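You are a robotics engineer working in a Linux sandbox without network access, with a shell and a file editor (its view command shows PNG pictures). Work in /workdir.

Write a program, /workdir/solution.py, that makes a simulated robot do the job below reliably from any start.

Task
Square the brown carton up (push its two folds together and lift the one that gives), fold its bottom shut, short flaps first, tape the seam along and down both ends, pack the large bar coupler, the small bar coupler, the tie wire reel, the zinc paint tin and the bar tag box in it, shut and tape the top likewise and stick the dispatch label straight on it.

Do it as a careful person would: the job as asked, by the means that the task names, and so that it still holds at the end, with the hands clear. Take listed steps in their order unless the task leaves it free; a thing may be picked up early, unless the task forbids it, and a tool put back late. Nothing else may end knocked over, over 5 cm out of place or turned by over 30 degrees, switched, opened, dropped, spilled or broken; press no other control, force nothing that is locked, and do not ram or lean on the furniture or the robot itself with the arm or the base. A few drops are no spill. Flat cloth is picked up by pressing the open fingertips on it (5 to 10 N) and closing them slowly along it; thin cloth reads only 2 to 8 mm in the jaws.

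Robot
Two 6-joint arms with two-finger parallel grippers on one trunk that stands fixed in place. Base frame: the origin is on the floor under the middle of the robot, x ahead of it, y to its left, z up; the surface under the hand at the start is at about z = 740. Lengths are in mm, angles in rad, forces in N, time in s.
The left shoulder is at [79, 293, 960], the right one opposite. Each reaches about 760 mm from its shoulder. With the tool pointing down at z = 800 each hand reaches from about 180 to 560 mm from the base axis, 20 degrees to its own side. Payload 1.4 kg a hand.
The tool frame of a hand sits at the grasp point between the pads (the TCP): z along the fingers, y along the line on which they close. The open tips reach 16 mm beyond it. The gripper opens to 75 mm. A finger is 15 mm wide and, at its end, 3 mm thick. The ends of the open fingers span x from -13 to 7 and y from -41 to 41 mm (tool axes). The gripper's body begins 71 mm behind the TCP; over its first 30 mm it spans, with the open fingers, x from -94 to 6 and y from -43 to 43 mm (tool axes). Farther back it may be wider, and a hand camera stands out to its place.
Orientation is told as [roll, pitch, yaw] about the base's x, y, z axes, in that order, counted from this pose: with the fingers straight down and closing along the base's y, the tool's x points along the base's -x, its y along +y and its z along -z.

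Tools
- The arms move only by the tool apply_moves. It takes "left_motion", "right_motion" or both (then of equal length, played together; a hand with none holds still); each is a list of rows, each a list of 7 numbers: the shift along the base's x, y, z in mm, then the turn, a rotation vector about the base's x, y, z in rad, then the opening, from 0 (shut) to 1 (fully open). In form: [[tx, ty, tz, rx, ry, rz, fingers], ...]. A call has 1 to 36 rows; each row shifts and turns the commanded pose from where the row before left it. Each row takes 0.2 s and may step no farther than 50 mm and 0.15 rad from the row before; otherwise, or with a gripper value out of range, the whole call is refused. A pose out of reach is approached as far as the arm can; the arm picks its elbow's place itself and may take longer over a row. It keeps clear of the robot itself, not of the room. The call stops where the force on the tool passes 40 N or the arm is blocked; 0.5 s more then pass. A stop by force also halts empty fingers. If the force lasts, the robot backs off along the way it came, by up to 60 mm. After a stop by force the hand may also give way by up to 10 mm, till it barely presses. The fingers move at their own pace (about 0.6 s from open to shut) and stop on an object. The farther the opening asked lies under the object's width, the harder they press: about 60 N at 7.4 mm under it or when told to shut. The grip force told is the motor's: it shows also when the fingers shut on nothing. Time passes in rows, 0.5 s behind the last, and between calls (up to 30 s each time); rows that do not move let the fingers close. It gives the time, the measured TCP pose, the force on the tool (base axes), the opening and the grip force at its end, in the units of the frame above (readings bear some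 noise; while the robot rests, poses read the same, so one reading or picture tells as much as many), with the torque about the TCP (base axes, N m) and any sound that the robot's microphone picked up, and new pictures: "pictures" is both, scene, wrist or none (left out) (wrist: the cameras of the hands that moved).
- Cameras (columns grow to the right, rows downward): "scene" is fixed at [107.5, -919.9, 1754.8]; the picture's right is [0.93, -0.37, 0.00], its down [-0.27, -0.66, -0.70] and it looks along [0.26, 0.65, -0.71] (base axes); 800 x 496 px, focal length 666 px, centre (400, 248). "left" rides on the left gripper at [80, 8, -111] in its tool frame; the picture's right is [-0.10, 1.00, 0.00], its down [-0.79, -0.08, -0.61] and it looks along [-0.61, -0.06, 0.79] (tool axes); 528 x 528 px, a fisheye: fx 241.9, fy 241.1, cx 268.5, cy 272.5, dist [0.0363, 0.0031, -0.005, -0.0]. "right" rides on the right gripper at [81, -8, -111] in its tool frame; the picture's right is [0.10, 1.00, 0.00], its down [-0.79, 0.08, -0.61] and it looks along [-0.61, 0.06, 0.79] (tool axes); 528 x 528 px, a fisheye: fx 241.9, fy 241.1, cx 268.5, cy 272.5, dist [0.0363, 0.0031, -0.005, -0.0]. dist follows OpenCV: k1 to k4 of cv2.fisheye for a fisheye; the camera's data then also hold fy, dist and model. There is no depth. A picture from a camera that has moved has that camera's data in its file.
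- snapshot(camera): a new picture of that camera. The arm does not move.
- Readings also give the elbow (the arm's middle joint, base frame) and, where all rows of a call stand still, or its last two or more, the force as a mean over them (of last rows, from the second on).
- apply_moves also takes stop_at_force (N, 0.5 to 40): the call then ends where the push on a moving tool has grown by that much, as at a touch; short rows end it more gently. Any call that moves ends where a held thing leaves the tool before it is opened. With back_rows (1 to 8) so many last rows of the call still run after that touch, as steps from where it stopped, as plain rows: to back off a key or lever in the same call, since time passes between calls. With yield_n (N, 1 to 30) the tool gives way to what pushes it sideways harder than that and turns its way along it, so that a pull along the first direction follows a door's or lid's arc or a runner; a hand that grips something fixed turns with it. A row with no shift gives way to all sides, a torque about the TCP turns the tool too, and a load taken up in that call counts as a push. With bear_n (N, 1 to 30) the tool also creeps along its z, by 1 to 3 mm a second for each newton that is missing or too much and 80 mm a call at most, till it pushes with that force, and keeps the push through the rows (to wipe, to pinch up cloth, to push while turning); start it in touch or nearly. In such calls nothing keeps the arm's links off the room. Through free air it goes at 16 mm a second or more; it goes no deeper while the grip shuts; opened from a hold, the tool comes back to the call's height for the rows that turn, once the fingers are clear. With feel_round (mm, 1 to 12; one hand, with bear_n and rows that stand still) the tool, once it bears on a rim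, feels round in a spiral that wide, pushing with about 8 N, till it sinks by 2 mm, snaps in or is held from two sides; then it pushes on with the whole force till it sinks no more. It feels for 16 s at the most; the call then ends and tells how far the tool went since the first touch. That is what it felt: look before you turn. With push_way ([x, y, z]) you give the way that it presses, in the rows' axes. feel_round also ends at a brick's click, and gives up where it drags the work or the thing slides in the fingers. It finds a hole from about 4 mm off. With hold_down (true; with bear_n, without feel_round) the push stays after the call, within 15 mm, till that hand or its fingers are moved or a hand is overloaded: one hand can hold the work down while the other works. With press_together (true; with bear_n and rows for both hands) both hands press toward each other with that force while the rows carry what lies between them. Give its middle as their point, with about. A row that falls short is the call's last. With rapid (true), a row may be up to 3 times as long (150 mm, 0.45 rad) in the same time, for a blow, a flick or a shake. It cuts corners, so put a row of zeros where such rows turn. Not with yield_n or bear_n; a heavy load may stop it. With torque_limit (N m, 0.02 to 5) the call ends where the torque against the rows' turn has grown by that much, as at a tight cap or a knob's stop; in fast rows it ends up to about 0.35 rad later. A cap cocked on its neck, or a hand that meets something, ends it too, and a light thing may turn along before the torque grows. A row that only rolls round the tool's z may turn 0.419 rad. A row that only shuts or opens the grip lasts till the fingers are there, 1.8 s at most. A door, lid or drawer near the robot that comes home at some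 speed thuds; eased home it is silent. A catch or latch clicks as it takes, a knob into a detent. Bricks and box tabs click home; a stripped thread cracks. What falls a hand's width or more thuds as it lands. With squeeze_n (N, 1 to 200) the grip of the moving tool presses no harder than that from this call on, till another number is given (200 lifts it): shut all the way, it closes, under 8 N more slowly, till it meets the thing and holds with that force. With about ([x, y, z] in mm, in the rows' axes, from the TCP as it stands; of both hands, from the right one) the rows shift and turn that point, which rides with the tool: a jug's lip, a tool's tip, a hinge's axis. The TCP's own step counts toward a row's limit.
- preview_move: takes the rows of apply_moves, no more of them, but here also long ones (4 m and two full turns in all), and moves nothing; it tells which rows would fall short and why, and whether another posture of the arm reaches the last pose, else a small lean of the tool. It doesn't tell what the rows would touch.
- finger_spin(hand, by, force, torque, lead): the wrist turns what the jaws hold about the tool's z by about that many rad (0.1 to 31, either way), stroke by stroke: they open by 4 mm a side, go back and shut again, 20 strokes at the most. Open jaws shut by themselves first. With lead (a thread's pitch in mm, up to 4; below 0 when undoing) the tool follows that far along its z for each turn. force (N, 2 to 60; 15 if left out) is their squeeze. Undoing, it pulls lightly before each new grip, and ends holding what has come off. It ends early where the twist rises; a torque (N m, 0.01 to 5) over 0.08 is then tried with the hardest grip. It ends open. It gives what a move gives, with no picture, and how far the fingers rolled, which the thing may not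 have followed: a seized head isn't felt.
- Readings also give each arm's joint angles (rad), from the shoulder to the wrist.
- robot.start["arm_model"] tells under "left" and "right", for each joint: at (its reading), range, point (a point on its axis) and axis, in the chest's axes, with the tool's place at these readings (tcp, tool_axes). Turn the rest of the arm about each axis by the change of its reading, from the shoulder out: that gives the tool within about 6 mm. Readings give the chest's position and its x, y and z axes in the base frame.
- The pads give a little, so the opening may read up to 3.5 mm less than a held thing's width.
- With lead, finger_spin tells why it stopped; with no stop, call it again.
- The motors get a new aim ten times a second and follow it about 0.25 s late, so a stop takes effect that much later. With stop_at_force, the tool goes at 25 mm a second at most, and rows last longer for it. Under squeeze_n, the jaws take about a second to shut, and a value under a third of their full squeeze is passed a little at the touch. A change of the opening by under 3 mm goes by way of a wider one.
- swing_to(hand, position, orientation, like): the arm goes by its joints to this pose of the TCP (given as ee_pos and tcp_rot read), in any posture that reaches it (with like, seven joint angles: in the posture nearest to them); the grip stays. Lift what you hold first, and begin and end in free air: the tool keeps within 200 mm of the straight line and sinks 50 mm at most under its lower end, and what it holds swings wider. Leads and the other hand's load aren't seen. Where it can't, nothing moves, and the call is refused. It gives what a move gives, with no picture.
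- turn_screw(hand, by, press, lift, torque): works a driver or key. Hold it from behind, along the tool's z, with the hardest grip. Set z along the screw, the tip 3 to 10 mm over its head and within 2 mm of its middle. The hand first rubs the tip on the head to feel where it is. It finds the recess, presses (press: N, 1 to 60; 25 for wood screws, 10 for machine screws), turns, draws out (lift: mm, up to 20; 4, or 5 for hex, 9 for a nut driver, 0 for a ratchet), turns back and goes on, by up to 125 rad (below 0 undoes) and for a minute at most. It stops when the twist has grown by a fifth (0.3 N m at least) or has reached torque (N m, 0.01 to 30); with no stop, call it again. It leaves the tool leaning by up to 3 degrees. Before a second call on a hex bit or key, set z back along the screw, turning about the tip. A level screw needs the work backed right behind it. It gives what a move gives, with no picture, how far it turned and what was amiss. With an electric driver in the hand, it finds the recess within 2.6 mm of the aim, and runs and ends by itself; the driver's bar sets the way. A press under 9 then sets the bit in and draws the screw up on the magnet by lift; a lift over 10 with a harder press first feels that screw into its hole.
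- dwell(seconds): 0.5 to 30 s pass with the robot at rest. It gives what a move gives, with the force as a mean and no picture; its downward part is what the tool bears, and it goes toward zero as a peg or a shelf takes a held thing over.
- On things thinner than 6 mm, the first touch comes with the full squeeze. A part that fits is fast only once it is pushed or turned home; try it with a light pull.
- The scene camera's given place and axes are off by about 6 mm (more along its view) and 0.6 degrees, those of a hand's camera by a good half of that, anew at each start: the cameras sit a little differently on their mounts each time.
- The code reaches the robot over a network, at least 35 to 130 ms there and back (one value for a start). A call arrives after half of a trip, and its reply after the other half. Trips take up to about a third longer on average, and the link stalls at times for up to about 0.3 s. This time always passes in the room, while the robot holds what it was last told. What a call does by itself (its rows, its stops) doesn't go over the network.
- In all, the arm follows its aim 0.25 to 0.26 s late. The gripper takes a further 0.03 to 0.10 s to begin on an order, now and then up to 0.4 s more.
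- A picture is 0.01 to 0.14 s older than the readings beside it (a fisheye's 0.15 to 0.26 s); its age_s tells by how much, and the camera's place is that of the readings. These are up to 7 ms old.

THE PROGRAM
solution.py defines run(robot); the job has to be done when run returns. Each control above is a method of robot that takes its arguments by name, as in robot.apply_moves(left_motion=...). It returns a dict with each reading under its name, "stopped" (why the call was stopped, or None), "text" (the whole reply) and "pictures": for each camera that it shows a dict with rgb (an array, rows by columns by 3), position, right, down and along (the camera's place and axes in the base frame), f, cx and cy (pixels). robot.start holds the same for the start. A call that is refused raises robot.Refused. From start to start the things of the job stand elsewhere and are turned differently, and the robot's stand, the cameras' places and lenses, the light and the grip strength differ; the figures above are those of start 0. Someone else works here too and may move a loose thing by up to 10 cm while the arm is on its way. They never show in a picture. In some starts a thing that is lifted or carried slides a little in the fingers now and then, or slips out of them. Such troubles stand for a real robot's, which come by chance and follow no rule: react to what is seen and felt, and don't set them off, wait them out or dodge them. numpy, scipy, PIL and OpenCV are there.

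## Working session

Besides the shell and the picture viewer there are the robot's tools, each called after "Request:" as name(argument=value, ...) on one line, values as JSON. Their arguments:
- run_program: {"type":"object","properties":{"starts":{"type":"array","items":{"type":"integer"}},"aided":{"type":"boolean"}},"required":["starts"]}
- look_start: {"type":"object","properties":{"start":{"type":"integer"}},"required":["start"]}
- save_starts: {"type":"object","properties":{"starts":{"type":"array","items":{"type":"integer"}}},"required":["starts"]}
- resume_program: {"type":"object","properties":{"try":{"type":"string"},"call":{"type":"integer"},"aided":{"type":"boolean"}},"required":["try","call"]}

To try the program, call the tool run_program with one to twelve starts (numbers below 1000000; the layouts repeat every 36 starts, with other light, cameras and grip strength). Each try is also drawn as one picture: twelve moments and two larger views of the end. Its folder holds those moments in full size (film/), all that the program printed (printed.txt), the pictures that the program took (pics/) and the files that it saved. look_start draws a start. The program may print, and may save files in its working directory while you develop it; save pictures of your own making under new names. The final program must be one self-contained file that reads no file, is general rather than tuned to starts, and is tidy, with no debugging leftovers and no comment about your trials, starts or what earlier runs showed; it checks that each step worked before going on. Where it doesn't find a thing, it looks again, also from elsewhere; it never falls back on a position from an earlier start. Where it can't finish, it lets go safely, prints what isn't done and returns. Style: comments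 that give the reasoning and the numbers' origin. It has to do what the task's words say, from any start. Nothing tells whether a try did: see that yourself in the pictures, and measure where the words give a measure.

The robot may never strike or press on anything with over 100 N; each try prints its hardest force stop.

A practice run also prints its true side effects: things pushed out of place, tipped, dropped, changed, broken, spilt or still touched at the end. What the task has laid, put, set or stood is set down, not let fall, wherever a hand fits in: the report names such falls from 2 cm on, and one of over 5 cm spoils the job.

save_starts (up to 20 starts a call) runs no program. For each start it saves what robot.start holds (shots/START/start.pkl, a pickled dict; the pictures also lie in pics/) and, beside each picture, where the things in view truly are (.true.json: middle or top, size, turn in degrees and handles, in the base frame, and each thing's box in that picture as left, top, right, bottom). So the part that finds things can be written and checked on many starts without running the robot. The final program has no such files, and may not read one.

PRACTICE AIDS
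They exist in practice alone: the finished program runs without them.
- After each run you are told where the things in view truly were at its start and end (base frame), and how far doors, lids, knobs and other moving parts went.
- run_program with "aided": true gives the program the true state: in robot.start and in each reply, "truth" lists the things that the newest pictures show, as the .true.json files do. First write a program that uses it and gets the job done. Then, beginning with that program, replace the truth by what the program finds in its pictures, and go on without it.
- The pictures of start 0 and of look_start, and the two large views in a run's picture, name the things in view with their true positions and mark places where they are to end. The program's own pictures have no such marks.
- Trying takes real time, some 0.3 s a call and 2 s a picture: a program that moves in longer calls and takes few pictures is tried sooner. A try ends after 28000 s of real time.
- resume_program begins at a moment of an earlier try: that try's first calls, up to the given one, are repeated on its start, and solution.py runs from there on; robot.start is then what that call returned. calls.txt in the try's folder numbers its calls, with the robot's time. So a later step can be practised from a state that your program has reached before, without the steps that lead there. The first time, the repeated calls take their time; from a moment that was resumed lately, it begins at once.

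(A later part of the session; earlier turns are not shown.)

```bash
cd /workdir; cat src/62_turn.py src/64_flaps.py src/90_run.py
```

```text
# ---------------------------------------------------------------------------------------------
# Carrying and turning the carton
# ---------------------------------------------------------------------------------------------

HANG = 60.0  # so far above its centre of gravity the carton hangs, between two fingertips


def tipped(carton):
    """The carton after a quarter turn away from the robot."""
    if carton.lying:
        return replace(carton, lying=False)
    return replace(carton, lying=True, corner=180 - carton.corner,
                   upper=carton.lower, lower=carton.upper)


def pivot(carton, arm, offset):
    """The point of an end wall that lies by `offset` from the centre of gravity. Shutting the
    flaps at one mouth moves that centre by 14 mm toward the other."""
    wall = carton.wall(arm.name)
    shift = 14 * (carton.lower == SHUT) - 14 * (carton.upper == SHUT)
    # A little toward the sharp corners, the tips press the carton square instead of flat.
    aside = 0.45 * (90 - carton.corner)
    return wall.world(vec(CARD / 2 + 2, aside, shift) + (offset @ wall.axes) * (0, 1, 1))


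def carrying_way(carton, goal, arm, first, second, dip, roll):
    """Take the carton by its ends, lift it and set it down as `goal`. Taken on the side that is to
    come up, it swings round by its own weight. `first` and `second` are the fingers' headings."""
    outward = [arm.side * each.ground.axes[:, 1] for each in (carton, goal)]
    tips = carton.lying != goal.lying
    hang = HANG if tips else 18  # with the flaps folded in, there is no card higher up
    start = pivot(carton, arm, hang * (-carton.ground.axes[:, 0] if tips else UP))
    take = Aim(start, pointing(carton.yaw - arm.side * first, dip, roll))
    put = Aim(pivot(goal, arm, hang * UP), pointing(goal.yaw - arm.side * second, dip, roll))
    high = BENCH + math.hypot(tips * (start[2] - BENCH), put.point[2] - BENCH) + 15
    return [take.shifted(30 * outward[0]), take, take.shifted((15 + 15 * tips) * UP),
            put.shifted((high - put.point[2]) * UP), put, put.shifted(30 * outward[1])]


def carrying_choices(carton, goal, arm):
    """Those with which nothing but a corner of the tips touches the wall."""
    def clear(each, heading, dip, roll):
        axes, normal = pointing(each.yaw - arm.side * heading, dip, roll), each.wall(arm.name).axes[:, 0]
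        return headroom(axes, normal) > 6 and -normal @ axes[:, 2] < cos(12)
    headings = range(30, 111, 10)
    return [(first, second, dip, roll) for dip in (5, 15, 25, 35) for roll in range(-180, 180, 30)
            for second in headings if clear(goal, second, dip, roll)
            for first in headings if abs(first - second) < 35 and clear(carton, first, dip, roll)]


def carry(rig, place, tip):
    """Bring the carton to a place (x, y, yaw), with or without a quarter turn."""
    def there(carton):
        return replace(carton, x=place[0], y=place[1], yaw=place[2])

    def goal():
        return replace(there(tipped(rig.carton) if tip else rig.carton), corner=90)

    def way(arm, *choice):
        return carrying_way(rig.carton, goal(), arm, *choice)

    def room(gone):
        ways = [way(rig.left, *choice) for choice in carrying_choices(rig.carton, goal(), rig.left)[::5]]
        return min(room_around(rig, goal(), gone) - berth_for_goods(goal()),
                   rig.rate(rig.left, ways, ignore=("carton", *gone), beside=False).max() - 4)

    make_room(rig, room, goal())
    chosen = line_up(rig, partial(locate_carton, rig), way,
                     lambda arm: carrying_choices(rig.carton, goal(), arm), rig.arms,
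                     lambda first, second, dip, roll: (abs(first - 75) + abs(second - 75) + dip) / 8,
                     ignore=("carton", *[good.name for good in rig.packed]), beside=False)
    print("  carry", chosen.values())  # DEV
    ways = {arm: way(arm, *chosen[arm]) for arm in rig.arms}
    rig.move({arm: ways[arm][:1] for arm in rig.arms})
    rig.settle(*rig.arms, within=3)
    # The carton weighs 1.1 N, and a tip slides on card at about half of what it presses with.
    weight = 1.1 + sum(WEIGHTS[good.name] for good in rig.packed)
    held = {arm: [aim.but(force=(3.5 + 1.35 * weight) * unit(facing.point - aim.point) + weight / 2 * UP)
                  for aim, facing in zip(ways[arm], ways[rig.other(arm)])] for arm in rig.arms}
    rig.maybe = there(rig.carton), goal()
    rig.move({arm: [ways[arm][1], held[arm][1]] for arm in rig.arms}, 35)
    rig.move({arm: held[arm][2:4] for arm in rig.arms}, 50)
    rig.move({arm: [held[arm][4], *ways[arm][4:]] for arm in rig.arms}, 30)
    rig.note(goal())
    locate_carton(rig, look(rig, "left", "right"), rig.maybe[0])


def berth_for_goods(carton):
    """Where the carton stays for packing, a hand must still fit in beside it."""
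    return 30 if not carton.lying and carton.lower == SHUT else 10


def workable(rig, carton, room, folding=True):
    """Whether the hands have so much room to fold and tape the carton where it stands."""
    carton, taper = replace(carton, corner=90, upper=OPEN), copy.copy(rig.right)
    taper.load, depths = Thing(GUN, 0, 0, 0).taken(GUN_IN_HAND), {"left": 155, "right": 135}
    tasks = [(taper, [sum(taping_way(carton, GUN_IN_HAND), [])])]
    if folding:
        tasks += [(rig.left, [long_flap_way(carton, side, dip, 79 - 15 * carton.taped)[::2]
                              for dip in (-6, 6, 18)]) for side in SIDES[2:]]
        tasks += [(arm, [short_flap_way(carton, depths, arm, *choice)[::3]])
                  for arm, choice in zip(rig.arms, ((85, 30, 82), (60, 22, 15)))]
    return all(rig.rate(arm, ways, ignore=("carton", GUN, *GOODS), beside=False).max() > room
               for arm, ways in tasks)


def work_place(rig, carton):
    """Where the carton, lying or standing as given, is best worked on. By the arms' ranges that is
    a little to the right of the middle, and further out for the lower work on its top."""
    wish = replace(carton, x=440 + 20 * (berth_for_goods(carton) > 10), y=-137, yaw=6, corner=90)
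    changes = sorted(itertools.product(range(-45, 46, 15), range(-40, 41, 8), (-4, 0, 4)),
                     key=lambda change: norm(change * vec(0.5, 1, 4)))
    for room in (10, 2):
        found = []
        for change in changes:
            place, cost = wish.changed(change), norm(change * vec(0.5, 1, 4))
            if found and cost > min(found)[0]:
                break
            if (room_around(rig, place, GOODS) > room + 3
                    and rig.bench.distance(place.ground.origin) < -WIDTH / 2 - 25):
                cost += 22 * (room_around(rig, place, (FEEDER,)) < berth_for_goods(place))
                if (not found or cost < min(found)[0]) and (place.lying or workable(rig, place, room)):
                    found.append((cost, place.x, place.y, place.yaw))
        if found:
            print("  place", room, I(min(found)))  # DEV
            return min(found)[1:]
    raise Setback("there is no place where both hands can work on the carton")


def tip_over(rig):
    carry(rig, work_place(rig, tipped(rig.carton)), True)


def put_right(rig, folding=True):
    """Bring the carton back if it has been pushed out of the hands' range."""
    if not workable(rig, rig.carton, 0, folding):
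        carry(rig, work_place(rig, rig.carton), False)


def stand_up(rig):
    if rig.carton.lying and rig.carton.corner < 60:
        square_up(rig)
    if rig.carton.lying:
        tip_over(rig)
    if rig.carton.lying:
        raise Setback("the carton fell back")


def turn_over(rig):
    """Two quarter turns bring the taped bottom down."""
    for _ in range(2):
        if rig.carton.lying or rig.carton.upper == SHUT:
            tip_over(rig)
    if rig.carton.lying or rig.carton.lower != SHUT:
        raise Setback("the carton fell back")
# ---------------------------------------------------------------------------------------------
# Folding the flaps
# ---------------------------------------------------------------------------------------------

LEVER = 62.0  # so far from its crease a flap is handled
ENDS = ("carton left", "carton right", "carton upper left", "carton upper right")
SET = 0.55  # a flap springs back to this share of the angle to which it was bent
PASSED = 17.0  # a long flap that rests further in than this lies over the short ones


def on_short_flap(carton, arm, heading, dip, slant, angle, push=0.0, off=0.0, nearer=6.0):
    """The shut fingertips on the short flap at the arm's end. As the flap goes down the fingers
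    get steeper, to stay within `slant` of its normal, and turn their flat side to it."""
    flap, steep = carton.flap(arm.name, angle), np.clip(angle - slant, dip, 78)
    return Aim(flap(5 + off, nearer * arm.side, LEVER),
               pointing(carton.yaw - arm.side * np.interp(steep, (dip, 62), (heading, 90)), steep),
               force=-push * flap.axes[:, 0])


def short_flap_way(carton, depths, arm, *choice):
    """In to the arm's depth, back out to 100 degrees, and out of the far long flap's way.
    A crease resists most at 60 degrees, and less once it has broken."""
    at = partial(on_short_flap, carton, arm, *choice)
    pushes = (0, 12, 32, 60, 80, 100, 155), (0.5, 3, 5, 6.5, 5.5, 3, 4.6)
    angles = np.r_[np.linspace(0, 100, 11), np.linspace(100, depths[arm.name], 8)[1:]]
    return ([at(0, off=25)] + [at(a, np.interp(a, *pushes)) for a in angles]
            + [at(a, (a - SET * angles[-1]) / 20) for a in angles[:9:-2][1:]]
            + [at(100, 1), at(100, 1, nearer=30)])


SHORT_FLAP_CHOICES = list(itertools.product(range(50, 101, 5), (15, 22, 30, 38), (15, 30, 45, 60, 82)))


def on_long_flap(carton, side, dip, angle, push=0.0, gap=0.0, off=0.0):
    """The left hand's pinch on the left end of a long flap, 28 mm deep. It pushes down, and as the
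    crease resists with up to 0.6 N m, it twists, too."""
    sign = 1 if side == "far" else -1
    point = carton.flap(side, angle)(0, sign * (LENGTH / 2 - 28 + off), LEVER)
    return Aim(point, carton.ground.axes @ ry(-sign * angle) @ pointing(-90, dip), gap, -push * UP,
               torque=-sign * 0.09 * push * min(angle / 60, 1) * carton.ground.axes[:, 1])


def long_flap_way(carton, side, dip, depth):
    at, start = partial(on_long_flap, carton, side, dip), carton.upper[SIDES.index(side)]
    return [at(start, gap=45, off=55), at(start, gap=45),
            *[at(a, 5.5) for a in np.linspace(start, depth, 12)], at(65, 3), at(45),
            at(45, gap=26), at(45, gap=26, off=55)]


# Beyond a depth of 82 degrees the lower finger would meet the end wall.
LONG_FLAP_CHOICES = list(itertools.product(range(-12, 25, 6), (82, 79, 76, 70, 64, 58)))


def flattening_way(carton, side, along, dip):
    """The left hand's shut fingertips press a long flap, which already leans in, down flat."""
    def at(angle, push=0.0, off=0.0):
        flap = carton.flap(side, angle)
        return Aim(flap(6 + off, along if side == "far" else -along, LEVER),
                   pointing(carton.yaw - 90, dip), force=-push * unit(flap.axes[:, 0] + UP))
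    start = carton.upper[SIDES.index(side)]
    return [at(start, off=25).shifted(40 * UP), at(start, off=14),
            *map(at, np.linspace(start, 90, 8), np.linspace(1, 7, 8)), at(70, 2), at(48, off=30)]


FLATTENING_CHOICES = list(itertools.product((30, 45, 60, 75), (35, 40, 45, 50)))


def flattening_cost(along, dip):
    return (along + abs(dip - 45)) / 8


def flatten_long_flap(rig, side):
    def way(_, *choice):
        return flattening_way(rig.carton, side, *choice)

    chosen = line_up(rig, partial(locate_carton, rig), way, FLATTENING_CHOICES, [rig.left],
                     flattening_cost, ignore=("carton",))
    rig.move({rig.left: way(rig.left, *chosen[rig.left])}, 60)
    rig.note(rig.carton.folded(**{side: 90 * SET}))


def fold_long_flap(rig, side):
    left = rig.left

    def way(_, *choice):
        return long_flap_way(rig.carton, side, *choice)

    chosen = line_up(rig, partial(locate_carton, rig), way, LONG_FLAP_CHOICES, [left],
                     lambda dip, depth: abs(dip) / 2 - 2 * depth,
                     ignore=(*ENDS, f"carton {side}", f"carton upper {side}"))
    print("  long", side, chosen[left])  # DEV
    aims = way(left, *chosen[left])
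    rig.move({left: aims[:2]})
    rig.grip(left, 0)
    rig.move({left: aims[2:-4]}, 60)
    peek()  # DEV
    rig.move({left: aims[-4:-2]}, 60)
    rig.grip(left, aims[-1].gap)
    rig.move({left: aims[-1:]})
    rig.note(rig.carton.folded(**{side: SET * chosen[left][1] - 4}))


def fold_in(rig):
    """Fold the short flaps of the upper mouth in, and break the creases of the long ones.

    The long flaps pass the short ones only if these lie level, and so they stay only after being
    bent almost against the wall. Over the goods there is no room for that: there the right hand
    holds its flap down until the first long flap locks it."""
    left, right = rig.arms
    depths = {"left": 155, "right": 120 if rig.packed else 155}
    if max(rig.carton.upper[2:]) > PASSED:
        return
    put_right(rig)

    def way(arm, *choice):
        return short_flap_way(rig.carton, depths, arm, *choice)

    chosen = line_up(rig, partial(locate_carton, rig), way, SHORT_FLAP_CHOICES, rig.arms,
                     lambda heading, dip, slant: (abs(heading - 90) + abs(dip - 30) + slant / 2) / 8,
                     least=-10, ignore=ENDS)
    print("  short", chosen.values())  # DEV
    ways = {arm: way(arm, *chosen[arm]) for arm in rig.arms}
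    rig.maybe = [rig.carton.folded(left=90, right=90)]
    rig.move({arm: ways[arm][:19] for arm in rig.arms}, 45)
    peek()  # DEV
    rig.move({left: ways[left][19:-1], right: ways[right][19:]}, 70)
    rig.move({left: [on_short_flap(rig.carton, left, *chosen[left], a, off=15) for a in (90, 50, 10)]})
    rig.note(rig.carton.folded(left=90, right=90))
    fold_long_flap(rig, "far")
    rig.move({right: [on_short_flap(rig.carton, right, *chosen[right], a, off=15)
                      for a in (90, 50, 10, -10)]})
    if locate_carton(rig, look(rig, "left", "right")).upper[3] < PASSED:
        rig.note(rig.carton.folded(left=0, right=0))
        raise Setback("the long flap has not passed the short ones")


def crease_long_flaps(rig):
    """Bend the long flaps until they stay so low that one open hand spans the gap between them.
    Bending one shoves the short flaps against the other, which may raise that again."""
    for _ in range(6):
        peek()  # DEV
        angle, side = min(zip(rig.carton.upper[2:], SIDES[2:]))
        if angle > 37 and sum(rig.carton.upper[2:]) > 79:
            return
        (flatten_long_flap if angle > PASSED else fold_long_flap)(rig, side)
        locate_carton(rig, look(rig, "left", "right"))
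    raise Setback("the long flaps keep springing back")
# ---------------------------------------------------------------------------------------------
# The job
# ---------------------------------------------------------------------------------------------

ATTEMPTS = 5
# Each step takes up the work from whatever state an earlier attempt at it has left.
STEPS = (("find the things", survey),
         ("square the carton up", square_up),
         ("stand it with its bottom up", stand_up),
         ("fold the bottom in", fold_in),
         ("tape the bottom", tape),
         ("turn the carton over", turn_over),
         *[(f"pack the {name}", partial(pack, name=name)) for name in GOODS],
         ("fold the top in", fold_in),
         ("tape the top", tape),
         ("lay the label on", lay_label),
         ("press the label down", press_label))


def back_out(rig, arm):
    """A way out of a tight spot, in steps toward more room; in doubt up and backward."""
    steps = unit(np.array(list(itertools.product((-1, 0, 1), (-1, 0, 1), (0, 1))), float))
    way = [arm.aim]
    for _ in range(12):
        tries = [way[-1].shifted(20 * step).but(axes=ry(tilt) @ way[-1].axes)
                 for tilt in (0, -5) for step in steps]
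        room = rig.rate(arm, [[aim] for aim in tries], enough=40)
        bias = steps @ (5 * UP - 4 * way[-1].axes[:, 2])
        best = np.argmax(room + np.r_[bias, bias - 2])
        way.append(tries[best])
        if len(way) > 3 and room[best] > 30:
            break
    return way


def let_go(rig):
    """Take the forces off, see what the hands still hold, and bring them into the open."""
    rig.move({arm: [Aim(arm.tool(*TIP), arm.tool.axes, arm.aim.gap)] for arm in rig.arms}, 40)
    for arm in rig.arms:
        if arm.load:
            rig.grip(arm, 0)
            if not arm.holds(LABEL) and arm.gap < 10:  # all else is at least 20 mm thick
                x, y, _ = arm.tool.world(arm.load.centre)
                rig.fallen.append(rig.note(replace(arm.load.thing, x=x, y=y, foot=BENCH)).name)
                arm.load = None
        elif arm.aim.gap < arm.gap - 1.5:  # the fingers pinch something
            rig.grip(arm, min(arm.gap + 20, FULL_GAP))
    for arm in rig.arms:
        if rig.rate(arm, [[arm.aim]], enough=40)[0] < 30:
            rig.move({arm: back_out(rig, arm)}, 60)


def recover(rig):
    """After a setback, free the hands and see how the carton now is."""
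    let_go(rig)
    if rig.bench is None:
        return
    if rig.left.holds(*GOODS):
        leave(rig, rig.left)
    park(rig, *[arm for arm in rig.arms if not arm.load])
    locate_carton(rig, look(rig, "left", "right"), *rig.maybe)
    while rig.fallen:
        find_fallen(rig, rig.fallen[-1])
        rig.fallen.pop()


def carry_out(rig, task, step):
    """Try a step until it works; it returns whether it did."""
    for rig.attempt in range(ATTEMPTS):
        try:
            if rig.attempt:
                recover(rig)
            rig.maybe = ()
            step(rig)
            return True
        except Setback as setback:
            print(f"{task}: {setback}")
            failed(rig, setback)  # DEV
    return False


def clear_away(rig):
    """Lay down what the hands still hold, and take them away from the work."""
    for arm in rig.arms:
        if arm.holds(GUN):
            return_gun(rig)
        elif arm.holds(*GOODS):
            leave(rig, arm)
    park(rig, *rig.arms)


def finish(rig, cleanly):
    for _ in range(3):
        try:
            if not cleanly:
                let_go(rig)
            clear_away(rig)
            return
        except Setback as setback:
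            print(f"clearing away: {setback}")
            cleanly = False


def run(robot):
    rig, left_over = Rig(robot), list(STEPS)
    while left_over and carry_out(rig, *left_over[0]):
        left_over.pop(0)
    finish(rig, not left_over)
    print("Not done: " + "; ".join(task for task, _ in left_over) if left_over else "All done.")
```

```bash
cd /workdir; cat src/66_tape.py
```

```text
# ---------------------------------------------------------------------------------------------
# Taping
# ---------------------------------------------------------------------------------------------

# The gun is held across its handle, 50 mm ahead of its middle, with the tool's x to the nose.
GUN_IN_HAND = Frame(vec(-50, 0, -7), rx(180))
# The roller's way, counted from the middle of the seam: the corners begin and end, the tape ends.
CORNER_RADIUS = ROLLER_RADIUS + 6
CORNER_IN = LENGTH / 2 + CARD - 6
CORNER_OUT = CORNER_IN + CORNER_RADIUS * math.pi / 2
TAPE_END = CORNER_OUT + 39  # nearly half way down, where the tape from the other mouth ends
HOLD_DOWN = 16.0  # pressed on the bench with this, the carton does not slide away from the roller


def on_seam(carton, held, way, slope, push=0.0, off=0.0):
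    """The gun's roller so far along its way from right to left. At a `slope` of 90 degrees the
    gun's nose points down, at 0 to the right."""
    level = np.clip(way, -CORNER_IN, CORNER_IN)
    bend = np.clip((way - level) / CORNER_RADIUS, -math.pi / 2, math.pi / 2)
    surface = carton.frame.child((0, level, LONG_RIM + CARD / 2 - 6), about(0, -bend))
    return Aim(surface(0, way - level - bend * CORNER_RADIUS, CORNER_RADIUS + off),
               carton.frame.axes @ pointing(0, 0, slope - 90) @ rx(180) @ held.axes.T,
               force=-push * surface.axes[:, 2], at=held.world(ROLLER))


def taping_way(carton, held):
    """Up the right end and on to the top, along the seam, down the left end, and away until the
    tape parts, 100 mm from where it sticks. It sticks from some 4 N on. The roller is lifted round
    the corners, where the long flaps' ends would catch it."""
    def high(*rows):
        return [on_seam(carton, held, *row) for row in rows]

    def low(*rows):
        """With the hand between the robot's beam below and the left arm above. At over 22
        degrees the blade would scrape the left wall."""
        rises = [880 - on_seam(carton, held, way, 0).point[2] for way, *_ in rows]
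        return [on_seam(carton, held, way, np.clip(rise / 3, -12, 22), *rest)
                for rise, (way, *rest) in zip(rises, rows)]
    top, side = CORNER_IN - 8, CORNER_OUT + 4
    corner = [(top, 0), *[(way, 0, 5) for way in np.linspace(top + 5, side - 3, 6)], (side, 0, 4)]
    return (high((-TAPE_END, 106, 0, 40), (-TAPE_END, 106, 0, 6)),
            high((-TAPE_END, 106), (-TAPE_END, 106, 5), (-side + 3, 106, 5),
                 *[(-way, np.interp(way, (top, side), (95, 106)), 0, 5) for way, *_ in corner[::-1]]),
            high((-top, 95), (-top, 95, 5), (-70, 87, 5)),
            high((0, 50, 5), (50, 15, 5)) + low((top - 10, 5)),
            low((top + 2, 5), *corner),
            low((side,), (side, 5), (TAPE_END, 5), (TAPE_END,), (TAPE_END - 10, 0, 35)),
            high((CORNER_OUT + 15, 30, 0, 70), (CORNER_OUT - 6, 45, 0, 92)))


def on_both_flaps(carton, along, dip, angle, above=0.0):
    """The left hand's open fingertips on both long flaps, 68 mm from their creases."""
    return Aim(carton.frame(0, along, LONG_RIM + 7 + 68 * cos(angle) + above),
               pointing(carton.yaw - 90, dip), min(WIDTH + CARD - 136 * sin(angle), FULL_GAP),
               -np.interp(angle, (45, 85, 90), (0, 8, HOLD_DOWN)) * UP)


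def shutting_way(carton, along, dip):
    return [on_both_flaps(carton, along, dip, 45, 40),
            *[on_both_flaps(carton, along, dip, angle) for angle in range(45, 91, 5)]]


def steadying_way(carton, across, along, heading, dip, roll):
    """The left fingertips press the carton on the bench, so that it does not give way."""
    aim = Aim(carton.frame(across, along, LONG_RIM + 5), pointing(heading, dip, roll))
    return [aim.shifted(30 * UP), aim, aim.but(force=-HOLD_DOWN * UP)]


STEADYING_CHOICES = list(itertools.product((-30, 0, 30), (-20, 10, 40), range(-70, -19, 10),
                                           range(25, 66, 10), range(-60, 121, 30)))


def swung(gun, angle):
    """The gun after its handle has been pushed round. It turns about the far rim of its hub."""
    middle = gun.frame.world(LIES[gun.lie] @ vec(140, 26, 0))
    place = middle + rz(angle) @ (gun.frame.origin - middle)
    return replace(gun, x=place[0], y=place[1], yaw=gun.yaw + angle)


def gun_grip(gun):
    """When the gun lies on its back, its side plate covers the handle from 45 mm on."""
    return GUN_IN_HAND.child((23 * (gun.lie != FLAT), 0, 0))


def at_gun(gun, held, gap=48.0):
    return Aim(gun.frame(*GUN_CENTRE), gun.frame.axes @ held.axes.T, gap, at=held.world(GUN_CENTRE))


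def gun_way(gun, skew):
    """The wrist cannot roll far enough to face the handle squarely. So the open fingers come
    down astride it at a `skew`, and swing it round by that much."""
    grip, spot = at_gun(swung(gun, skew), gun_grip(gun)), gun_grip(gun).local(ZERO)
    astride = grip.shifted(gun.frame(*spot) - swung(gun, skew).frame(*spot)).but(gap=FULL_GAP)
    return [astride.shifted(70 * UP), astride.shifted(35 * UP), astride, grip, grip.shifted(45 * UP)]


SKEWS = [(skew,) for skew in range(-40, 61, 2)]
AT_GUN = {"ignore": (GUN,), "touch": ("bench",)}


def locate_gun(rig, views):
    """The gun belongs where it was first seen from close by, or where someone else has put it."""
    known, gun = rig.things[GUN], locate(rig, GUN, views)
    if rig.gun_home is None or (at_home(rig, known) and apart(known, gun) > 35 and not rig.attempt):
        rig.gun_home = gun


def at_home(rig, gun):
    """Three quarters of what the task allows."""
    return (gun.lie == FLAT and apart(gun, rig.gun_home) < 38
            and abs(wrap(gun.yaw - rig.gun_home.yaw)) < 22)


def handy(rig, gun):
    """Whether the right hand can take the gun there in the grip for taping."""
    return rig.rate(rig.right, [gun_way(gun, *skew) for skew in SKEWS], beside=False, **AT_GUN).max() > 7


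def handy_places(rig, gun):
    """Places to the right of the carton where the gun can be taken without a skew."""
    places = [replace(gun, x=x, y=y, yaw=yaw) for x in range(180, 520, 30)
              for y in range(-720, -300, 30) for yaw in (-120, -90, 45, 60, 75, 90)]
    points = np.array([np.vstack([prism.hull()[::5] for prism in place.prisms()]) for place in places])
    room = np.min([shape.distance(points).min(1) for shape in rig.obstacles((GUN,))], 0)
    places = [place for place in itertools.compress(places, room > 25)
              if rig.bench.distance(place.frame.world(vec((-40, 0, 0), (200, 0, 0)))).max() < -15]
    if not places:
        raise Setback("there is no place to lay the gun")
    room = rig.rate(rig.right, [gun_way(place, 0) for place in places], beside=False, **AT_GUN)
    merits = room - [apart(gun, place) / 40 + abs(wrap(gun.yaw - place.yaw)) / 30 for place in places]
    return [places[i] for i in np.argsort(-merits)[:40]]


def move_gun(rig, places):
    """Take the gun by its handle at whatever slant the hand can, and lay it at one of the places."""
    right = rig.right

    def held(spin, pitch):
        axes = rz(spin) @ ry(pitch) @ rx(180)
        # Spun round, the fingers have their broad side toward the roll, and must keep further off.
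        behind = gun_grip(rig.things[GUN]).origin[0] + spin / 12 + abs(pitch) / 5
        return Frame(behind * axes[0] - vec(0, 0, 5), axes.T)

    def way(_, grip, place):
        return [at_gun(gun, held(*grip)).shifted(z * UP)
                for gun in (rig.things[GUN], place) for z in (60, 35, 0)]

    grips = itertools.product((0, 180), range(-50, 51, 10))
    grip, place = line_up(rig, partial(locate_gun, rig), way, list(itertools.product(grips, places)),
                          [right], lambda grip, place: (abs(grip[1]) + places.index(place)) / 8,
                          **AT_GUN)[right]
    print("  move gun", grip, I([place.x, place.y, place.yaw]))  # DEV
    aims = way(right, grip, place)
    take(rig, right, GUN, SIZES[GUN][1], held(*grip), aims[1:3], aims[1])
    rig.travel({right: aims[4].but(gap=0)}, pace=0.5)
    put(rig, right, place, aims[4:], aims[3:4])


def fetch_gun(rig):
    right = rig.right

    def way(_, skew):
        return gun_way(rig.things[GUN], skew)

    if not handy(rig, rig.things[GUN]):
        move_gun(rig, handy_places(rig, rig.things[GUN]))
    skew, = line_up(rig, partial(locate_gun, rig), way, SKEWS, [right], lambda skew: 2 * abs(skew),
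                    least=4, **AT_GUN)[right]
    print("  gun", skew)  # DEV
    aims = way(right, skew)
    take(rig, right, GUN, SIZES[GUN][1], gun_grip(rig.things[GUN]), aims[1:-1], aims[-1])


def turn_gun_over(rig):
    """The gun has been picked up from its back. The left hand takes the end of the handle, and
    rolls it over while the right hand lets go. At this place the gun hangs as steeply as both
    wrists allow, so that its weight does not twist it out of the fingers."""
    left, right = rig.arms
    gun, place = replace(right.load.thing, lie=FLAT), vec(305, 120, 972)
    grip = Aim(place, pointing(40, 0, -32), at=GUN_IN_HAND(50, 0, 0))
    ends = [Aim(place, pointing(-50, 58, roll), at=vec(-3, 0, 94)) for roll in (-90, 0, 90)]
    first = grip.but(at=right.load.frame(50, 0, 0))
    rig.travel({right: first, left: ends[0].back(50).but(gap=50)}, pace=0.6)
    rig.settle(left, right)
    rig.move({left: [ends[0].but(gap=50)]}, 45)
    peek("right", "left")  # DEV
    hand_on(rig, right, gun, Frame(vec(-3, 0, 44), ry(-90)))
    rig.move({left: ends[:1], right: [first.back(60).but(gap=50)]}, 45)
    rig.move({left: ends[1:], right: [grip.back(60).but(gap=50)]})
    rig.settle(left, right)
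    peek("right", "left")  # DEV
    rig.move({right: [grip.but(gap=50)]}, 45)
    hand_on(rig, left, gun, GUN_IN_HAND)
    rig.move({right: [grip], left: [ends[-1].back(50).but(gap=50)]}, 45)


def hand_on(rig, giver, gun, held):
    taker = rig.other(giver)
    rig.grasp(taker, gun, SIZES[GUN][1], held)
    giver.load = None
    rig.move({giver: [giver.aim], taker: [taker.aim]})  # the weight passes over
    rig.grip(giver, 50)


def check_gun(rig):
    """See by its roll of tape how the gun lies in the hand: it may slide or tilt on the pads."""
    right, load = rig.right, rig.right.load

    def slid(x):
        return Frame(vec(x[0], 0, x[1]), ry(x[2])).child(load.frame.origin, load.frame.axes)
    result = fit(look(rig, "right"),
                 lambda x: load.thing.prisms(right.tool.child(slid(x).origin, slid(x).axes))[1:2],
                 (8, 4, 3), 14, spacing=6)
    print("  in hand", result.x, result.support)  # DEV
    if result.support < 0.5:
        return_gun(rig)
        raise Setback("the gun has turned in the fingers")
    right.load = replace(load, frame=slid(result.x))


def lay_gun(rig, place):
    """Lay the gun down from the grip for taping, and with the open fingers swing it into place."""
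    right = rig.right
    skew, = rig.best(right, partial(gun_way, place), SKEWS, lambda skew: 2 * abs(skew), **AT_GUN)
    above, _, astride, grip, lifted = gun_way(place, skew)
    laid = at_gun(swung(place, skew), right.load.frame)
    play = np.clip(skew, -10, 10) * place.frame.axes[:, 1]  # of the handle between the fingers
    rig.travel({right: lifted.but(gap=0)}, pace=0.6)
    put(rig, right, place, [lifted, laid], [grip, astride.shifted(play).but(gap=grip.gap), astride, above])


def return_gun(rig):
    right, home = rig.right, rig.gun_home
    gun = rig.things.get(GUN)
    if gun and not at_home(rig, gun) and (gun.lie != FLAT or handy(rig, home)):
        fetch_gun(rig)
    if right.load:
        if right.load.thing.lie != FLAT:
            turn_gun_over(rig)
        lay_gun(rig, home if handy(rig, home) else handy_places(rig, home)[0])
    if not at_home(rig, rig.things[GUN]):
        move_gun(rig, [home])
    gun = locate(rig, GUN, look(rig, "right", "scene"))
    print("  gun back", I([apart(gun, home), gun.yaw - home.yaw]))  # DEV
    if not at_home(rig, gun):
        raise Setback("the gun is not back in its place")


def roll(rig, aims):
    """Lead the roller through the aims while the left hand takes up half of its sideways push."""
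    left, right = rig.arms
    rig.move({right: aims, left: [left.aim.but(force=-HOLD_DOWN * UP - aim.force * (0.5, 0.5, 0))
                                  for aim in aims]}, 30)
    if not aims[-1].force.any():
        rig.settle(right)
    if norm(right.lag) > 15:
        raise Setback("the roller has left its way")
    print("  roller", I(rig.carton.frame.local(right.tool(*right.aim.at))))  # DEV


def check_tape(rig):
    """Look for tape, which is twice as warm in colour as card, on the seam and both ends."""
    frame, views = rig.carton.frame, look(rig, "scene")
    for where, normal, spots in (
            ("right end", -frame.axes[:, 1], [(0, -LENGTH / 2 - CARD, z) for z in (22, 32, 42)]),
            ("left end", frame.axes[:, 1], [(0, LENGTH / 2 + CARD, z) for z in (22, 32, 42)]),
            ("seam", UP, [(x, y, LONG_RIM + 2) for x in (-8, 8) for y in range(-112, 113, 14)])):
        spots = frame.world(np.array(spots))
        for _ in range(4):
            good = [view for view in views if view.sees(spots).all()
                    and (unit(view.frame.origin - spots) @ normal).min() > 0.3]
            if any((view.colours(view.project(spots)[None])[..., 0] > 0.76).all() for view in good):
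                break
            views = look_afresh(rig, spots.mean(0), normal)
        else:
            raise Setback(f"there is no tape on the {where}")


def run_gun(rig):
    """Hold the long flaps shut and run the gun over the seam and both ends."""
    left, right = rig.arms
    crease_long_flaps(rig)
    if not right.load:
        put_right(rig, folding=False)
        fetch_gun(rig)
    if right.load.thing.lie != FLAT:
        turn_gun_over(rig)
    rig.travel({right: taping_way(rig.carton, right.load.frame)[0][0]}, pace=0.6)
    chosen = line_up(rig, partial(locate_carton, rig),
                     lambda _, *choice: shutting_way(rig.carton, *choice), FLATTENING_CHOICES, [left],
                     flattening_cost, ignore=("carton",))[left]
    print("  shut", chosen)  # DEV
    check_gun(rig)
    rig.move({left: shutting_way(rig.carton, *chosen)[:1]})
    rig.settle(left, within=2.5)
    rig.maybe = rig.carton, replace(rig.carton, upper=SHUT)
    rig.move({left: shutting_way(rig.carton, *chosen)}, 50)
    carton = rig.note(rig.maybe[1])
    *first, middle, corner, end, away = taping_way(carton, right.load.frame)
    steady = rig.best(left, partial(steadying_way, carton), STEADYING_CHOICES,
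                      lambda across, along, *_: (abs(across) - along) / 8, least=-10,
                      touch=("carton",), beside=[middle[-1], corner[4], end[2], end[-1]])
    print("  steady", steady)  # DEV
    for part in first:
        roll(rig, part)
    rig.move({left: [left.aim.eased(), left.aim.eased().shifted(60 * UP)]})
    rig.travel({left: PARKED["left"]})
    rig.move({right: middle}, 45)
    rig.travel({left: steadying_way(carton, *steady)[0]}, berth=12)
    rig.move({left: steadying_way(carton, *steady)}, 50)
    for part in (corner, end):
        roll(rig, part)
    rig.move({left: steadying_way(carton, *steady)[::-1]})
    rig.travel({left: PARKED["left"]}, berth=12)
    rig.move({right: away}, 60)


def tape(rig):
    if not rig.tape_laid:
        run_gun(rig)
        rig.tape_laid = True
    return_gun(rig)
    rig.tape_laid = False
    check_tape(rig)
```

```bash
cd /workdir; cat src/68_pack.py src/70_label.py
```

```text
# ---------------------------------------------------------------------------------------------
# Packing
# ---------------------------------------------------------------------------------------------

# Between the upright flaps the hand has little room, and the left end must stay free for the short
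# flap there to be bent down. This layout leaves the most room by the shapes of hand and goods.
# For each good: the turn of the grip (see at_good) and the choice for `stowing`.
SLOTS = {LARGE: (90, vec(-14, -97, 0, 91, 36, -2, 3, 8)),
         SMALL: (0, vec(35, 24, 0, 91, -4, -15, -12, -8)),
         REEL: (0, vec(50, -43, 0, 129, 20, -10, -10, 2)),
         TIN: (0, vec(-20, -50, 0, 89, 18, -2, 4, 10)),
         TAGS: (0, vec(-19, 13, 0, 90, -9, 0, 1, 16))}
# Heights and tilts on the way in: high up, the wrist cannot bend far enough to point straight down.
SHAFT = (215, 20), (170, 10), (120, 0), (45, 0)


def grip_width(good, turn):
    return good.size[0 if turn > 45 else 1]


def at_good(good, turn, pitch, lean=0.0, play=20.0):
    """The open fingers around a good, their tips 5 mm above its foot. At a `turn` of 0 they close
    across it, at 90 on its ends. `pitch` tilts the hand alone, `lean` the good with it."""
    width, height = grip_width(good, turn), good.size[2]
    return Aim(vec(good.x, good.y, good.foot + (height * cos(lean) + width * abs(sin(lean))) / 2),
               rz(good.yaw + turn) @ rx(lean) @ ry(pitch) @ DOWNWARD, min(width + play, FULL_GAP),
               at=vec(-2.5, 0, TIP[2] - min(height / 2 - 5, 15) / cos(pitch)))


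def fetching_way(good, turn, pitch, spin=0.0):
    aim = at_good(good.changed((0, 0, spin)), turn, pitch)
    shaft = [(80, 0)] if good.foot < FLOOR else SHAFT[:-1]
    return [raised(aim, *each) for each in (*shaft, (good.size[2] + 3, 0), (0, 0))]


def raised(aim, z, tilt):
    return aim.shifted(z * UP).but(axes=ry(-tilt) @ aim.axes)


def spins(good):
    """The turns about the upright after which a good looks the same."""
    return [(spin,) for spin in range(0, 360, 15 if good.round else 180)]


def all_grips(good):
    both = good.name in (LARGE, SMALL) and good.lie == FLAT
    return itertools.product((0, 90) if both else (0,), range(-48, 37, 12))


def fetching_room(rig, arm, goods, grip, gone=()):
    """For each of these places of a good, the room that the hand has to take or leave it there."""
    ways = [fetching_way(good, *grip, *spin)[::2] for good in goods for spin in spins(good)]
    return rig.rate(arm, ways, ignore=(goods[0].name, "carton lower", *gone), touch=("bench",),
                    beside=[PARKED[rig.other(arm).name]]).reshape(len(goods), -1).max(1)


def best_room(rig, arm, good, gone=()):
    return max(fetching_room(rig, arm, [good], grip, gone)[0] for grip in all_grips(good))


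def fetch(rig, arm, name, grip):
    def way(_, spin):
        return fetching_way(rig.things[name], *grip, spin)

    park(rig, rig.other(arm))
    spin, = line_up(rig, partial(locate, rig, name), way, spins(rig.things[name]), [arm], least=-3,
                    ignore=(name, "carton lower"), touch=("bench",))[arm]
    good, aims = rig.things[name], way(arm, spin)
    held = Frame(aims[-1].at, aims[-1].axes.T @ rz(good.yaw + spin))
    take(rig, arm, name, grip_width(good, grip[0]), held, aims[1:], *aims[-3::-1])


def free_places(rig, good):
    """Places on the bench for a good, with room for the fingers around it."""
    points = np.array(list(itertools.product(range(180, 600, 20), range(-160, 500, 20), [BENCH + 15])))
    room = np.min([shape.distance(points) for shape in rig.obstacles((good.name,))], 0)
    return [replace(good, x=x, y=y, foot=BENCH)
            for x, y, _ in points[(room > 58) & (rig.bench.distance(points) < -50)]]


def leave(rig, arm):
    """Set the held good down on the bench, as near as there is room."""
    held = arm.load.frame

    def way(place):
        aim = Aim(place.frame.origin, place.frame.axes @ held.axes.T, min(arm.gap + 20, FULL_GAP),
                  at=held.origin)
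        return [aim.shifted(80 * UP), aim.shifted(35 * UP), aim]

    places = [(replace(place, yaw=yaw),) for place in free_places(rig, arm.load.thing)[::3]
              for yaw in range(0, 360, 30)]
    place, = rig.best(arm, way, places, lambda place: norm(place.frame.origin - arm.aim.point) / 20,
                      touch=("bench",))
    rig.travel({arm: way(place)[0].but(gap=0)}, pace=0.7)
    put(rig, arm, place, way(place), way(place)[:1])


def shift(rig, arm, places, merits):
    """Move a good to the best of the places that the hand can. It returns whether it could."""
    good, options = rig.things[places[0].name], []
    for grip in all_grips(good):
        here = fetching_room(rig, arm, [good], grip)[0]
        if here > 2:
            room = np.minimum(here, fetching_room(rig, arm, places, grip))
            scores = np.where(room > 2, room + merits - abs(grip[1]) / 12 - grip[0] / 45, -np.inf)
            options.append((scores.max(), scores.argmax(), grip))
    score, index, grip = max(options, default=(-np.inf, 0, 0))
    if score == -np.inf:
        return False
    print("  shift", good.name, grip, I([places[index].x, places[index].y, places[index].yaw, score]))  # DEV
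    fetch(rig, arm, good.name, grip)
    way = partial(fetching_way, places[index], *grip)
    aims = way(*rig.best(arm, way, spins(good), least=-5, touch=("bench",)))
    rig.travel({arm: aims[0].but(gap=0)}, pace=0.7)
    put(rig, arm, places[index], aims, aims[:1])
    return True


def make_room(rig, room, *wanted):
    """Put goods aside, away from the carton and from the `wanted` places of things, for as long as
    they keep room(goods taken as gone) below zero."""
    for _ in GOODS:
        if room(()) >= 0 or room([good.name for good in rig.loose]) < room(()) + 1:
            return
        zone = [prism for thing in (rig.carton, *wanted) for prism in thing.prisms()]

        def distance(good):
            return min(prism.distance(good.frame.origin) for prism in zone)

        good = max(rig.loose, key=lambda good: room((good.name,)) - distance(good) / 100)
        places = sorted((place for place in free_places(rig, good)
                         if place.y > 110 and distance(place) > 100), key=partial(apart, good))
        places = [place.changed((0, 0, turn)) for place in places[:60:2]
                  for turn in (0, -45, 45, 90)[:1 if good.round else 4]]
        if not (places and shift(rig, rig.left, places, vec(*[-apart(good, p) / 20 for p in places]))):
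            raise Setback(f"the {good.name} is in the way")


def stowing(carton, good, choice):
    """The good in its place, and the ways down and up again. It comes down a little beside its
    place, where there is more room, and goes the rest just above the floor."""
    x, y, z, heading, pitch, lean, *beside = choice
    turn, (x, y, _) = SLOTS[good.name][0] * (good.lie == FLAT), carton.ground(x, y, 0)
    good = replace(good, x=x, y=y, yaw=carton.yaw + heading - turn, foot=FLOOR + z)
    aim, step = at_good(good, turn, pitch, lean, play=8), carton.ground.axes @ vec(*beside, 0)
    shaft = [raised(aim.shifted(step), max(high - z, 45), tilt) for high, tilt in SHAFT]
    return (good, [*shaft, aim.shifted(step + 6 * UP), aim.shifted(4 * UP), aim],
            [aim.shifted(33 * UP), *shaft[::-1]])


def plan_stowing(rig, good):
    """Suit a good's slot to where the carton and the other goods are: the best of many random
    choices are kept, and new ones drawn around them. If a fallen good has taken the slot, this one
    goes on top of that."""
    carton, right = rig.carton, rig.right
    others = [shape for shape in rig.obstacles(("carton lower", "carton upper"))
              if shape.distance(carton.frame.origin) < 150]
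    rules = {"touch": ("bench",), "beside": False}

    def rooms(choices):
        goods, downs, ups = zip(*[stowing(carton, good, choice) for choice in choices])
        hulls = np.array([each.prisms()[0].hull() for each in goods])
        steps = np.array([down[-3].point - down[-1].point for down in downs])
        # Brushing something sideways does no harm, coming down on it does.
        return np.min([
            rig.rate(right, [down[:5] for down in downs], ignore=("carton lower", *GOODS), **rules),
            rig.rate(right, [[down[-3], down[-1], up[0]] for down, up in zip(downs, ups)],
                     ignore=("carton lower",), **rules) + 5,
            flap_room(carton, hulls) - 2,
            *[shape.distance(hulls).min(1) + 6 for shape in others],
            *[shape.distance(hulls + steps[:, None]).min(1) for shape in others]], 0)

    for level in sorted({0, *[each.foot + each.size[2] - FLOOR for each in rig.packed]}):
        slot = SLOTS[good.name][1] + np.r_[level * UP, [0] * 5]
        best = [(-np.inf, -np.inf, slot)]
        for width in (0, *np.geomspace(1.5, 0.2, 7)):
            choices = np.array([best[i % len(best)][2] for i in range(60 if width else 1)])
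            choices += rig.random.normal(0, width * vec(3, 3, 0, 7, 3, 3, 4, 4), choices.shape)
            room = rooms(choices)
            merits = (np.minimum(room, 8) + 0.3 * room
                      - np.abs(choices - slot) @ vec(0.4, 0.4, 0, 0.02, 0.1, 0.1, 0, 0))
            best = sorted(best + list(zip(merits, room, choices)), key=lambda each: -each[0])[:5]
        print("  stow", good.name, I(best[0][:2]), I(best[0][2]))  # DEV
        if best[0][1] > -4:
            return best[0][2]
    raise Setback(f"there is no room for the {good.name} in the carton")


def flap_room(carton, hulls):
    """How far goods keep from where the left flap swings."""
    return norm(carton.flap("left", 0).local(hulls)[..., ::2]).min(-1) - FLAP


def pass_on(rig, arm, name, grips):
    """Lay a good where the right hand can take it with one of the grips."""
    make_room(rig, lambda gone: best_room(rig, arm, rig.things[name], gone) - 2.5)
    spot = Thing(name, 360, 90, 0)  # the middle of what both hands reach from above
    for berth in (0, 75, 115):
        make_room(rig, lambda gone: min([apart(spot, good) - berth for good in rig.loose
                                         if good.name not in (name, *gone)] + [1]), spot)
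        good = rig.things[name]
        places = [replace(place, yaw=yaw)
                  for place in sorted(free_places(rig, good), key=partial(apart, spot))[:40]
                  for yaw in range(0, 180, 180 if good.round else 15)]
        for grip in grips:
            room = fetching_room(rig, rig.right, places, grip)
            some = np.argsort(-room.round(), kind="stable")[:min((room > 9).sum(), 20 if good.round else 120)]
            if len(some) and shift(rig, arm, [places[i] for i in some], room[some]):
                return
    raise Setback(f"the {name} cannot be passed to the right hand")


def take_up(rig, name):
    """Take a good into the right hand, in the grip that its slot calls for."""
    turn, pitch = SLOTS[name][0] * (rig.things[name].lie == FLAT), SLOTS[name][1][4]
    # Held by its ends, a coupler may be set down on the next of its six flats.
    grips = [(turn, pitch - 60), (turn, pitch)][turn == 0:]
    for _ in range(3):
        good = rig.things[name]
        room = [fetching_room(rig, rig.right, [good], grip)[0] for grip in grips]
        if max(room) > 4:
            break
        inside = good in rig.packed and best_room(rig, rig.right, good) > 2
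        pass_on(rig, rig.right if inside or good.y < -60 else rig.left, name, grips)
    fetch(rig, rig.right, name, grips[np.argmax(np.minimum(room, 10))])


def stays(rig, good):
    """A good that has fallen into the carton stays there, unless it is in the way and can be had."""
    return (apart(good, stowing(rig.carton, good, SLOTS[good.name][1])[0]) < 12
            or all(best_room(rig, arm, good) < 4 for arm in rig.arms))


def pack(rig, name):
    right = rig.right
    if not right.load:
        if rig.things[name] in rig.packed and (rig.attempt > 2 or stays(rig, rig.things[name])):
            return
        put_right(rig)
        take_up(rig, name)
    good = right.load.thing
    line_up(rig, partial(locate_carton, rig),
            lambda _: [stowing(rig.carton, good, SLOTS[name][1])[1][0].but(gap=0)], [()], [right])
    put(rig, right, *stowing(rig.carton, good, plan_stowing(rig, good)))
    # The hand has felt it arrive. Where the camera sees it, too, that tells its place better.
    merit, seen = search(rig, look(rig, "right"), rig.things[name], 15)
    if merit > 0.05:
        rig.note(seen)
# ---------------------------------------------------------------------------------------------
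# Labelling
# ---------------------------------------------------------------------------------------------

LABEL_LENGTH = SIZES[LABEL][0]
PINCH = 17.0  # so much of the label's free end the fingers take
LABEL_ASIDE = 42.0  # from the seam to the label's middle: on one flap, as the board shows it


def strips(frame, bends=(0, 0)):
    """The label as three flat strips. Its frame is where it is pinched, with x along it away from
    the hand and z out of its printed face."""
    parts, hinge = [], frame.child((-PINCH, 0, 0))
    for bend in (0, *bends):
        middle = hinge.child(ZERO, ry(bend)).child((LABEL_LENGTH / 6, 0, 0))
        parts.append(block(LABEL, middle, SIZES[LABEL] / vec(3, 1, 1)))
        hinge = middle.child((LABEL_LENGTH / 6, 0, 0))
    return parts


def fit_label(views, frame, droop=0.0):
    """The label's frame as the views show it, shifted and turned within its own plane; None if
    they do not show it. `droop` is the likely bend between its strips."""
    def moved(x):
        return frame.child((x[0], x[1], 0), rz(x[2]))
    result = fit(views, lambda x: strips(moved(x), x[3:] + (droop, droop / 4)),
                 (5, 5, 5, droop / 2 + 0.01, droop / 3 + 0.01), 12, paper_edges, spacing=4.0)
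    print("  label", result.x, f"{result.support:.2f}", result.count, I(moved(result.x)(40, 0, 0)), I([math.degrees(math.atan2(*moved(result.x).axes[1::-1, 1]))]), {k: TRUTH.get(LABEL, {}).get(k) for k in ("centre", "yaw", "tilt", "foot_top_z")})  # DEV
    return moved(result.x) if result.support > 0.6 else None


def at_label(frame, held, gap=0.0):
    return Aim(frame.origin, frame.axes @ held.axes.T, gap, at=held.origin)


def drawing_way(feeder, skew, dip):
    """From where the camera sees the label, to its free end, and away with it."""
    frame = feeder.frame.child((LABEL_LEAD + LABEL_LENGTH / 2 - PINCH, 0, SIZES[FEEDER][2] / 2), rz(180))

    def at(back, up, steep, gap):
        return Aim(frame(-back, 0, up), frame.axes @ pointing(skew, steep, -90), gap)
    return [at(35, 60, 35, 24), at(28, 2, dip, 24), at(0, 0, dip, 24), at(25, 10, dip, 0),
            at(45, 85, 25, 0)]


DRAWING_CHOICES = list(itertools.product((-15, -10, -5, 0, 10), (8, 14, 20, 26)))


def label_place(carton, side):
    """The frame of the label when it lies as it should, with its pinched end to the left."""
    return carton.frame.child((side * LABEL_ASIDE, LABEL_LENGTH / 2 - PINCH, LONG_RIM + CARD / 2), rz(-90))


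def laying_way(carton, held, side, slope):
    """The hanging end touches down at its place. The hand then swings down around that end, so
    that the label unrolls on the card, and at last draws its sticky lower finger out."""
    place, free = label_place(carton, side), LABEL_LENGTH - PINCH

    def at(angle, back=0, up=0, gap=0):
        arc = (free - (free - 2) * cos(angle) - back, 0, (free - 2) * sin(angle) + up)
        return at_label(place.child(arc, ry(slope)), held, gap)
    hanging, low = slope + 14, slope / 4.5
    return [at(hanging, up=45), at(hanging, up=14), *map(at, np.linspace(hanging, low, 7)),
            at(low, up=4, gap=12), at(low, 40, 4, 12), at(low, 60, 50, 12)]


LAYING_CHOICES = list(itertools.product((-1, 1), (32, 36, 40, 45)))


def laying_cost(side, slope):
    return side + slope


def dab(frame, along, across, heading, dip, roll):
    """The shut fingertips press a spot of the label on."""
    aim = Aim(frame(along - PINCH, across, 1), pointing(heading, dip, roll))
    return [aim.shifted(14 * UP), aim, aim.but(force=-7 * UP)]


def dab_pose(rig, place):
    return rig.best(rig.right, lambda *pose: dab(place, 95, 0, *pose) + dab(place, 10, 0, *pose),
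                    itertools.product(range(30, 91, 15), (50, 60, 70), range(-90, 91, 30)),
                    lambda heading, dip, roll: (abs(roll) / 3 - dip) / 5, least=-8,
                    touch=("carton",), beside=False)


def fetch_label(rig):
    left = rig.left

    def way(_, *choice):
        return drawing_way(rig.things[FEEDER], *choice)

    skew, dip = line_up(rig, partial(locate, rig, FEEDER), way, DRAWING_CHOICES, [left],
                        lambda skew, dip: abs(skew) / 3 + dip / 4, touch=(FEEDER,))[left]
    print("  pinch", skew, dip, rig.things[FEEDER], TRUTH.get(FEEDER))  # DEV
    aims = way(left, skew, dip)
    rig.move({left: aims[1:2]})
    rig.settle(left)
    rig.move({left: aims[2:3]}, 35)
    rig.grip(left, 0)
    peek("left")  # DEV
    held = Frame(TIP, pointing(skew, 0, -90).T)
    left.load = Load(Thing(LABEL, 0, 0, 0), held,
                     np.vstack([strip.balls() for strip in strips(held, (18, 4))]), 0, ZERO)
    rig.move({left: aims[3:]}, 45)


def lay_label(rig):
    left, right = rig.arms
    if rig.label:
        return
    if not left.load:
        fetch_label(rig)

    def way(_, *choice):
        return laying_way(rig.carton, left.load.frame, *choice)

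    side, slope = line_up(rig, partial(locate_carton, rig), way,
                          LAYING_CHOICES, [left], laying_cost, touch=("carton", *GOODS))[left]
    print("  lay", side, slope)  # DEV
    hanging = left.tool.child(left.load.frame.origin, left.load.frame.axes)
    seen = fit_label(look_afresh(rig, hanging(40, 0, -10), hanging.axes[:, 2], right), hanging, 17)
    if seen is None:
        left.load = None
        raise Setback("the label is not in the fingers")
    left.load = replace(left.load, frame=Frame(left.tool.local(seen.origin), left.tool.axes.T @ seen.axes))
    aims, place = way(left, side, slope), label_place(rig.carton, side)
    pose = dab_pose(rig, place)
    rig.travel({right: dab(place, 150, 0, *pose)[0].shifted(25 * UP)})
    rig.move({left: aims[:2]})
    rig.settle(left)
    rig.move({left: aims[2:-3]}, 35)
    peek("right", "scene")  # DEV
    print("   ", TRUTH.get(LABEL))  # DEV
    first, second = dab(place, 95, 0, *pose), dab(place, 60, 0, *pose)
    rig.move({right: first + first[::-1] + second}, 60)
    rig.grip(left, aims[-1].gap)
    left.load, rig.label = None, place
    rig.move({left: aims[-3:]}, 35)
    rig.move({right: second[::-1]})
    peek("left", "scene")  # DEV
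    print("   ", TRUTH.get(LABEL))  # DEV


def press_label(rig):
    right, place = rig.right, rig.label
    pose = dab_pose(rig, place)
    dabs = [dab(place, along, across, *pose)
            for across in (0, -27, 27) for along in (30, 10, 57, 84, 104)]
    park(rig, rig.left)
    rig.travel({right: dabs[0][0]})
    rig.move({right: [aim for each in dabs for aim in each + each[::-1]]})
    rig.move({right: [right.aim.shifted(40 * UP)]})
    seen = fit_label(look_afresh(rig, place(40, 0, 0), UP, right), place)
    if seen is None or norm(turn_between(place.axes, seen.axes)) > math.radians(5):
        raise Setback("the label does not lie straight")
```

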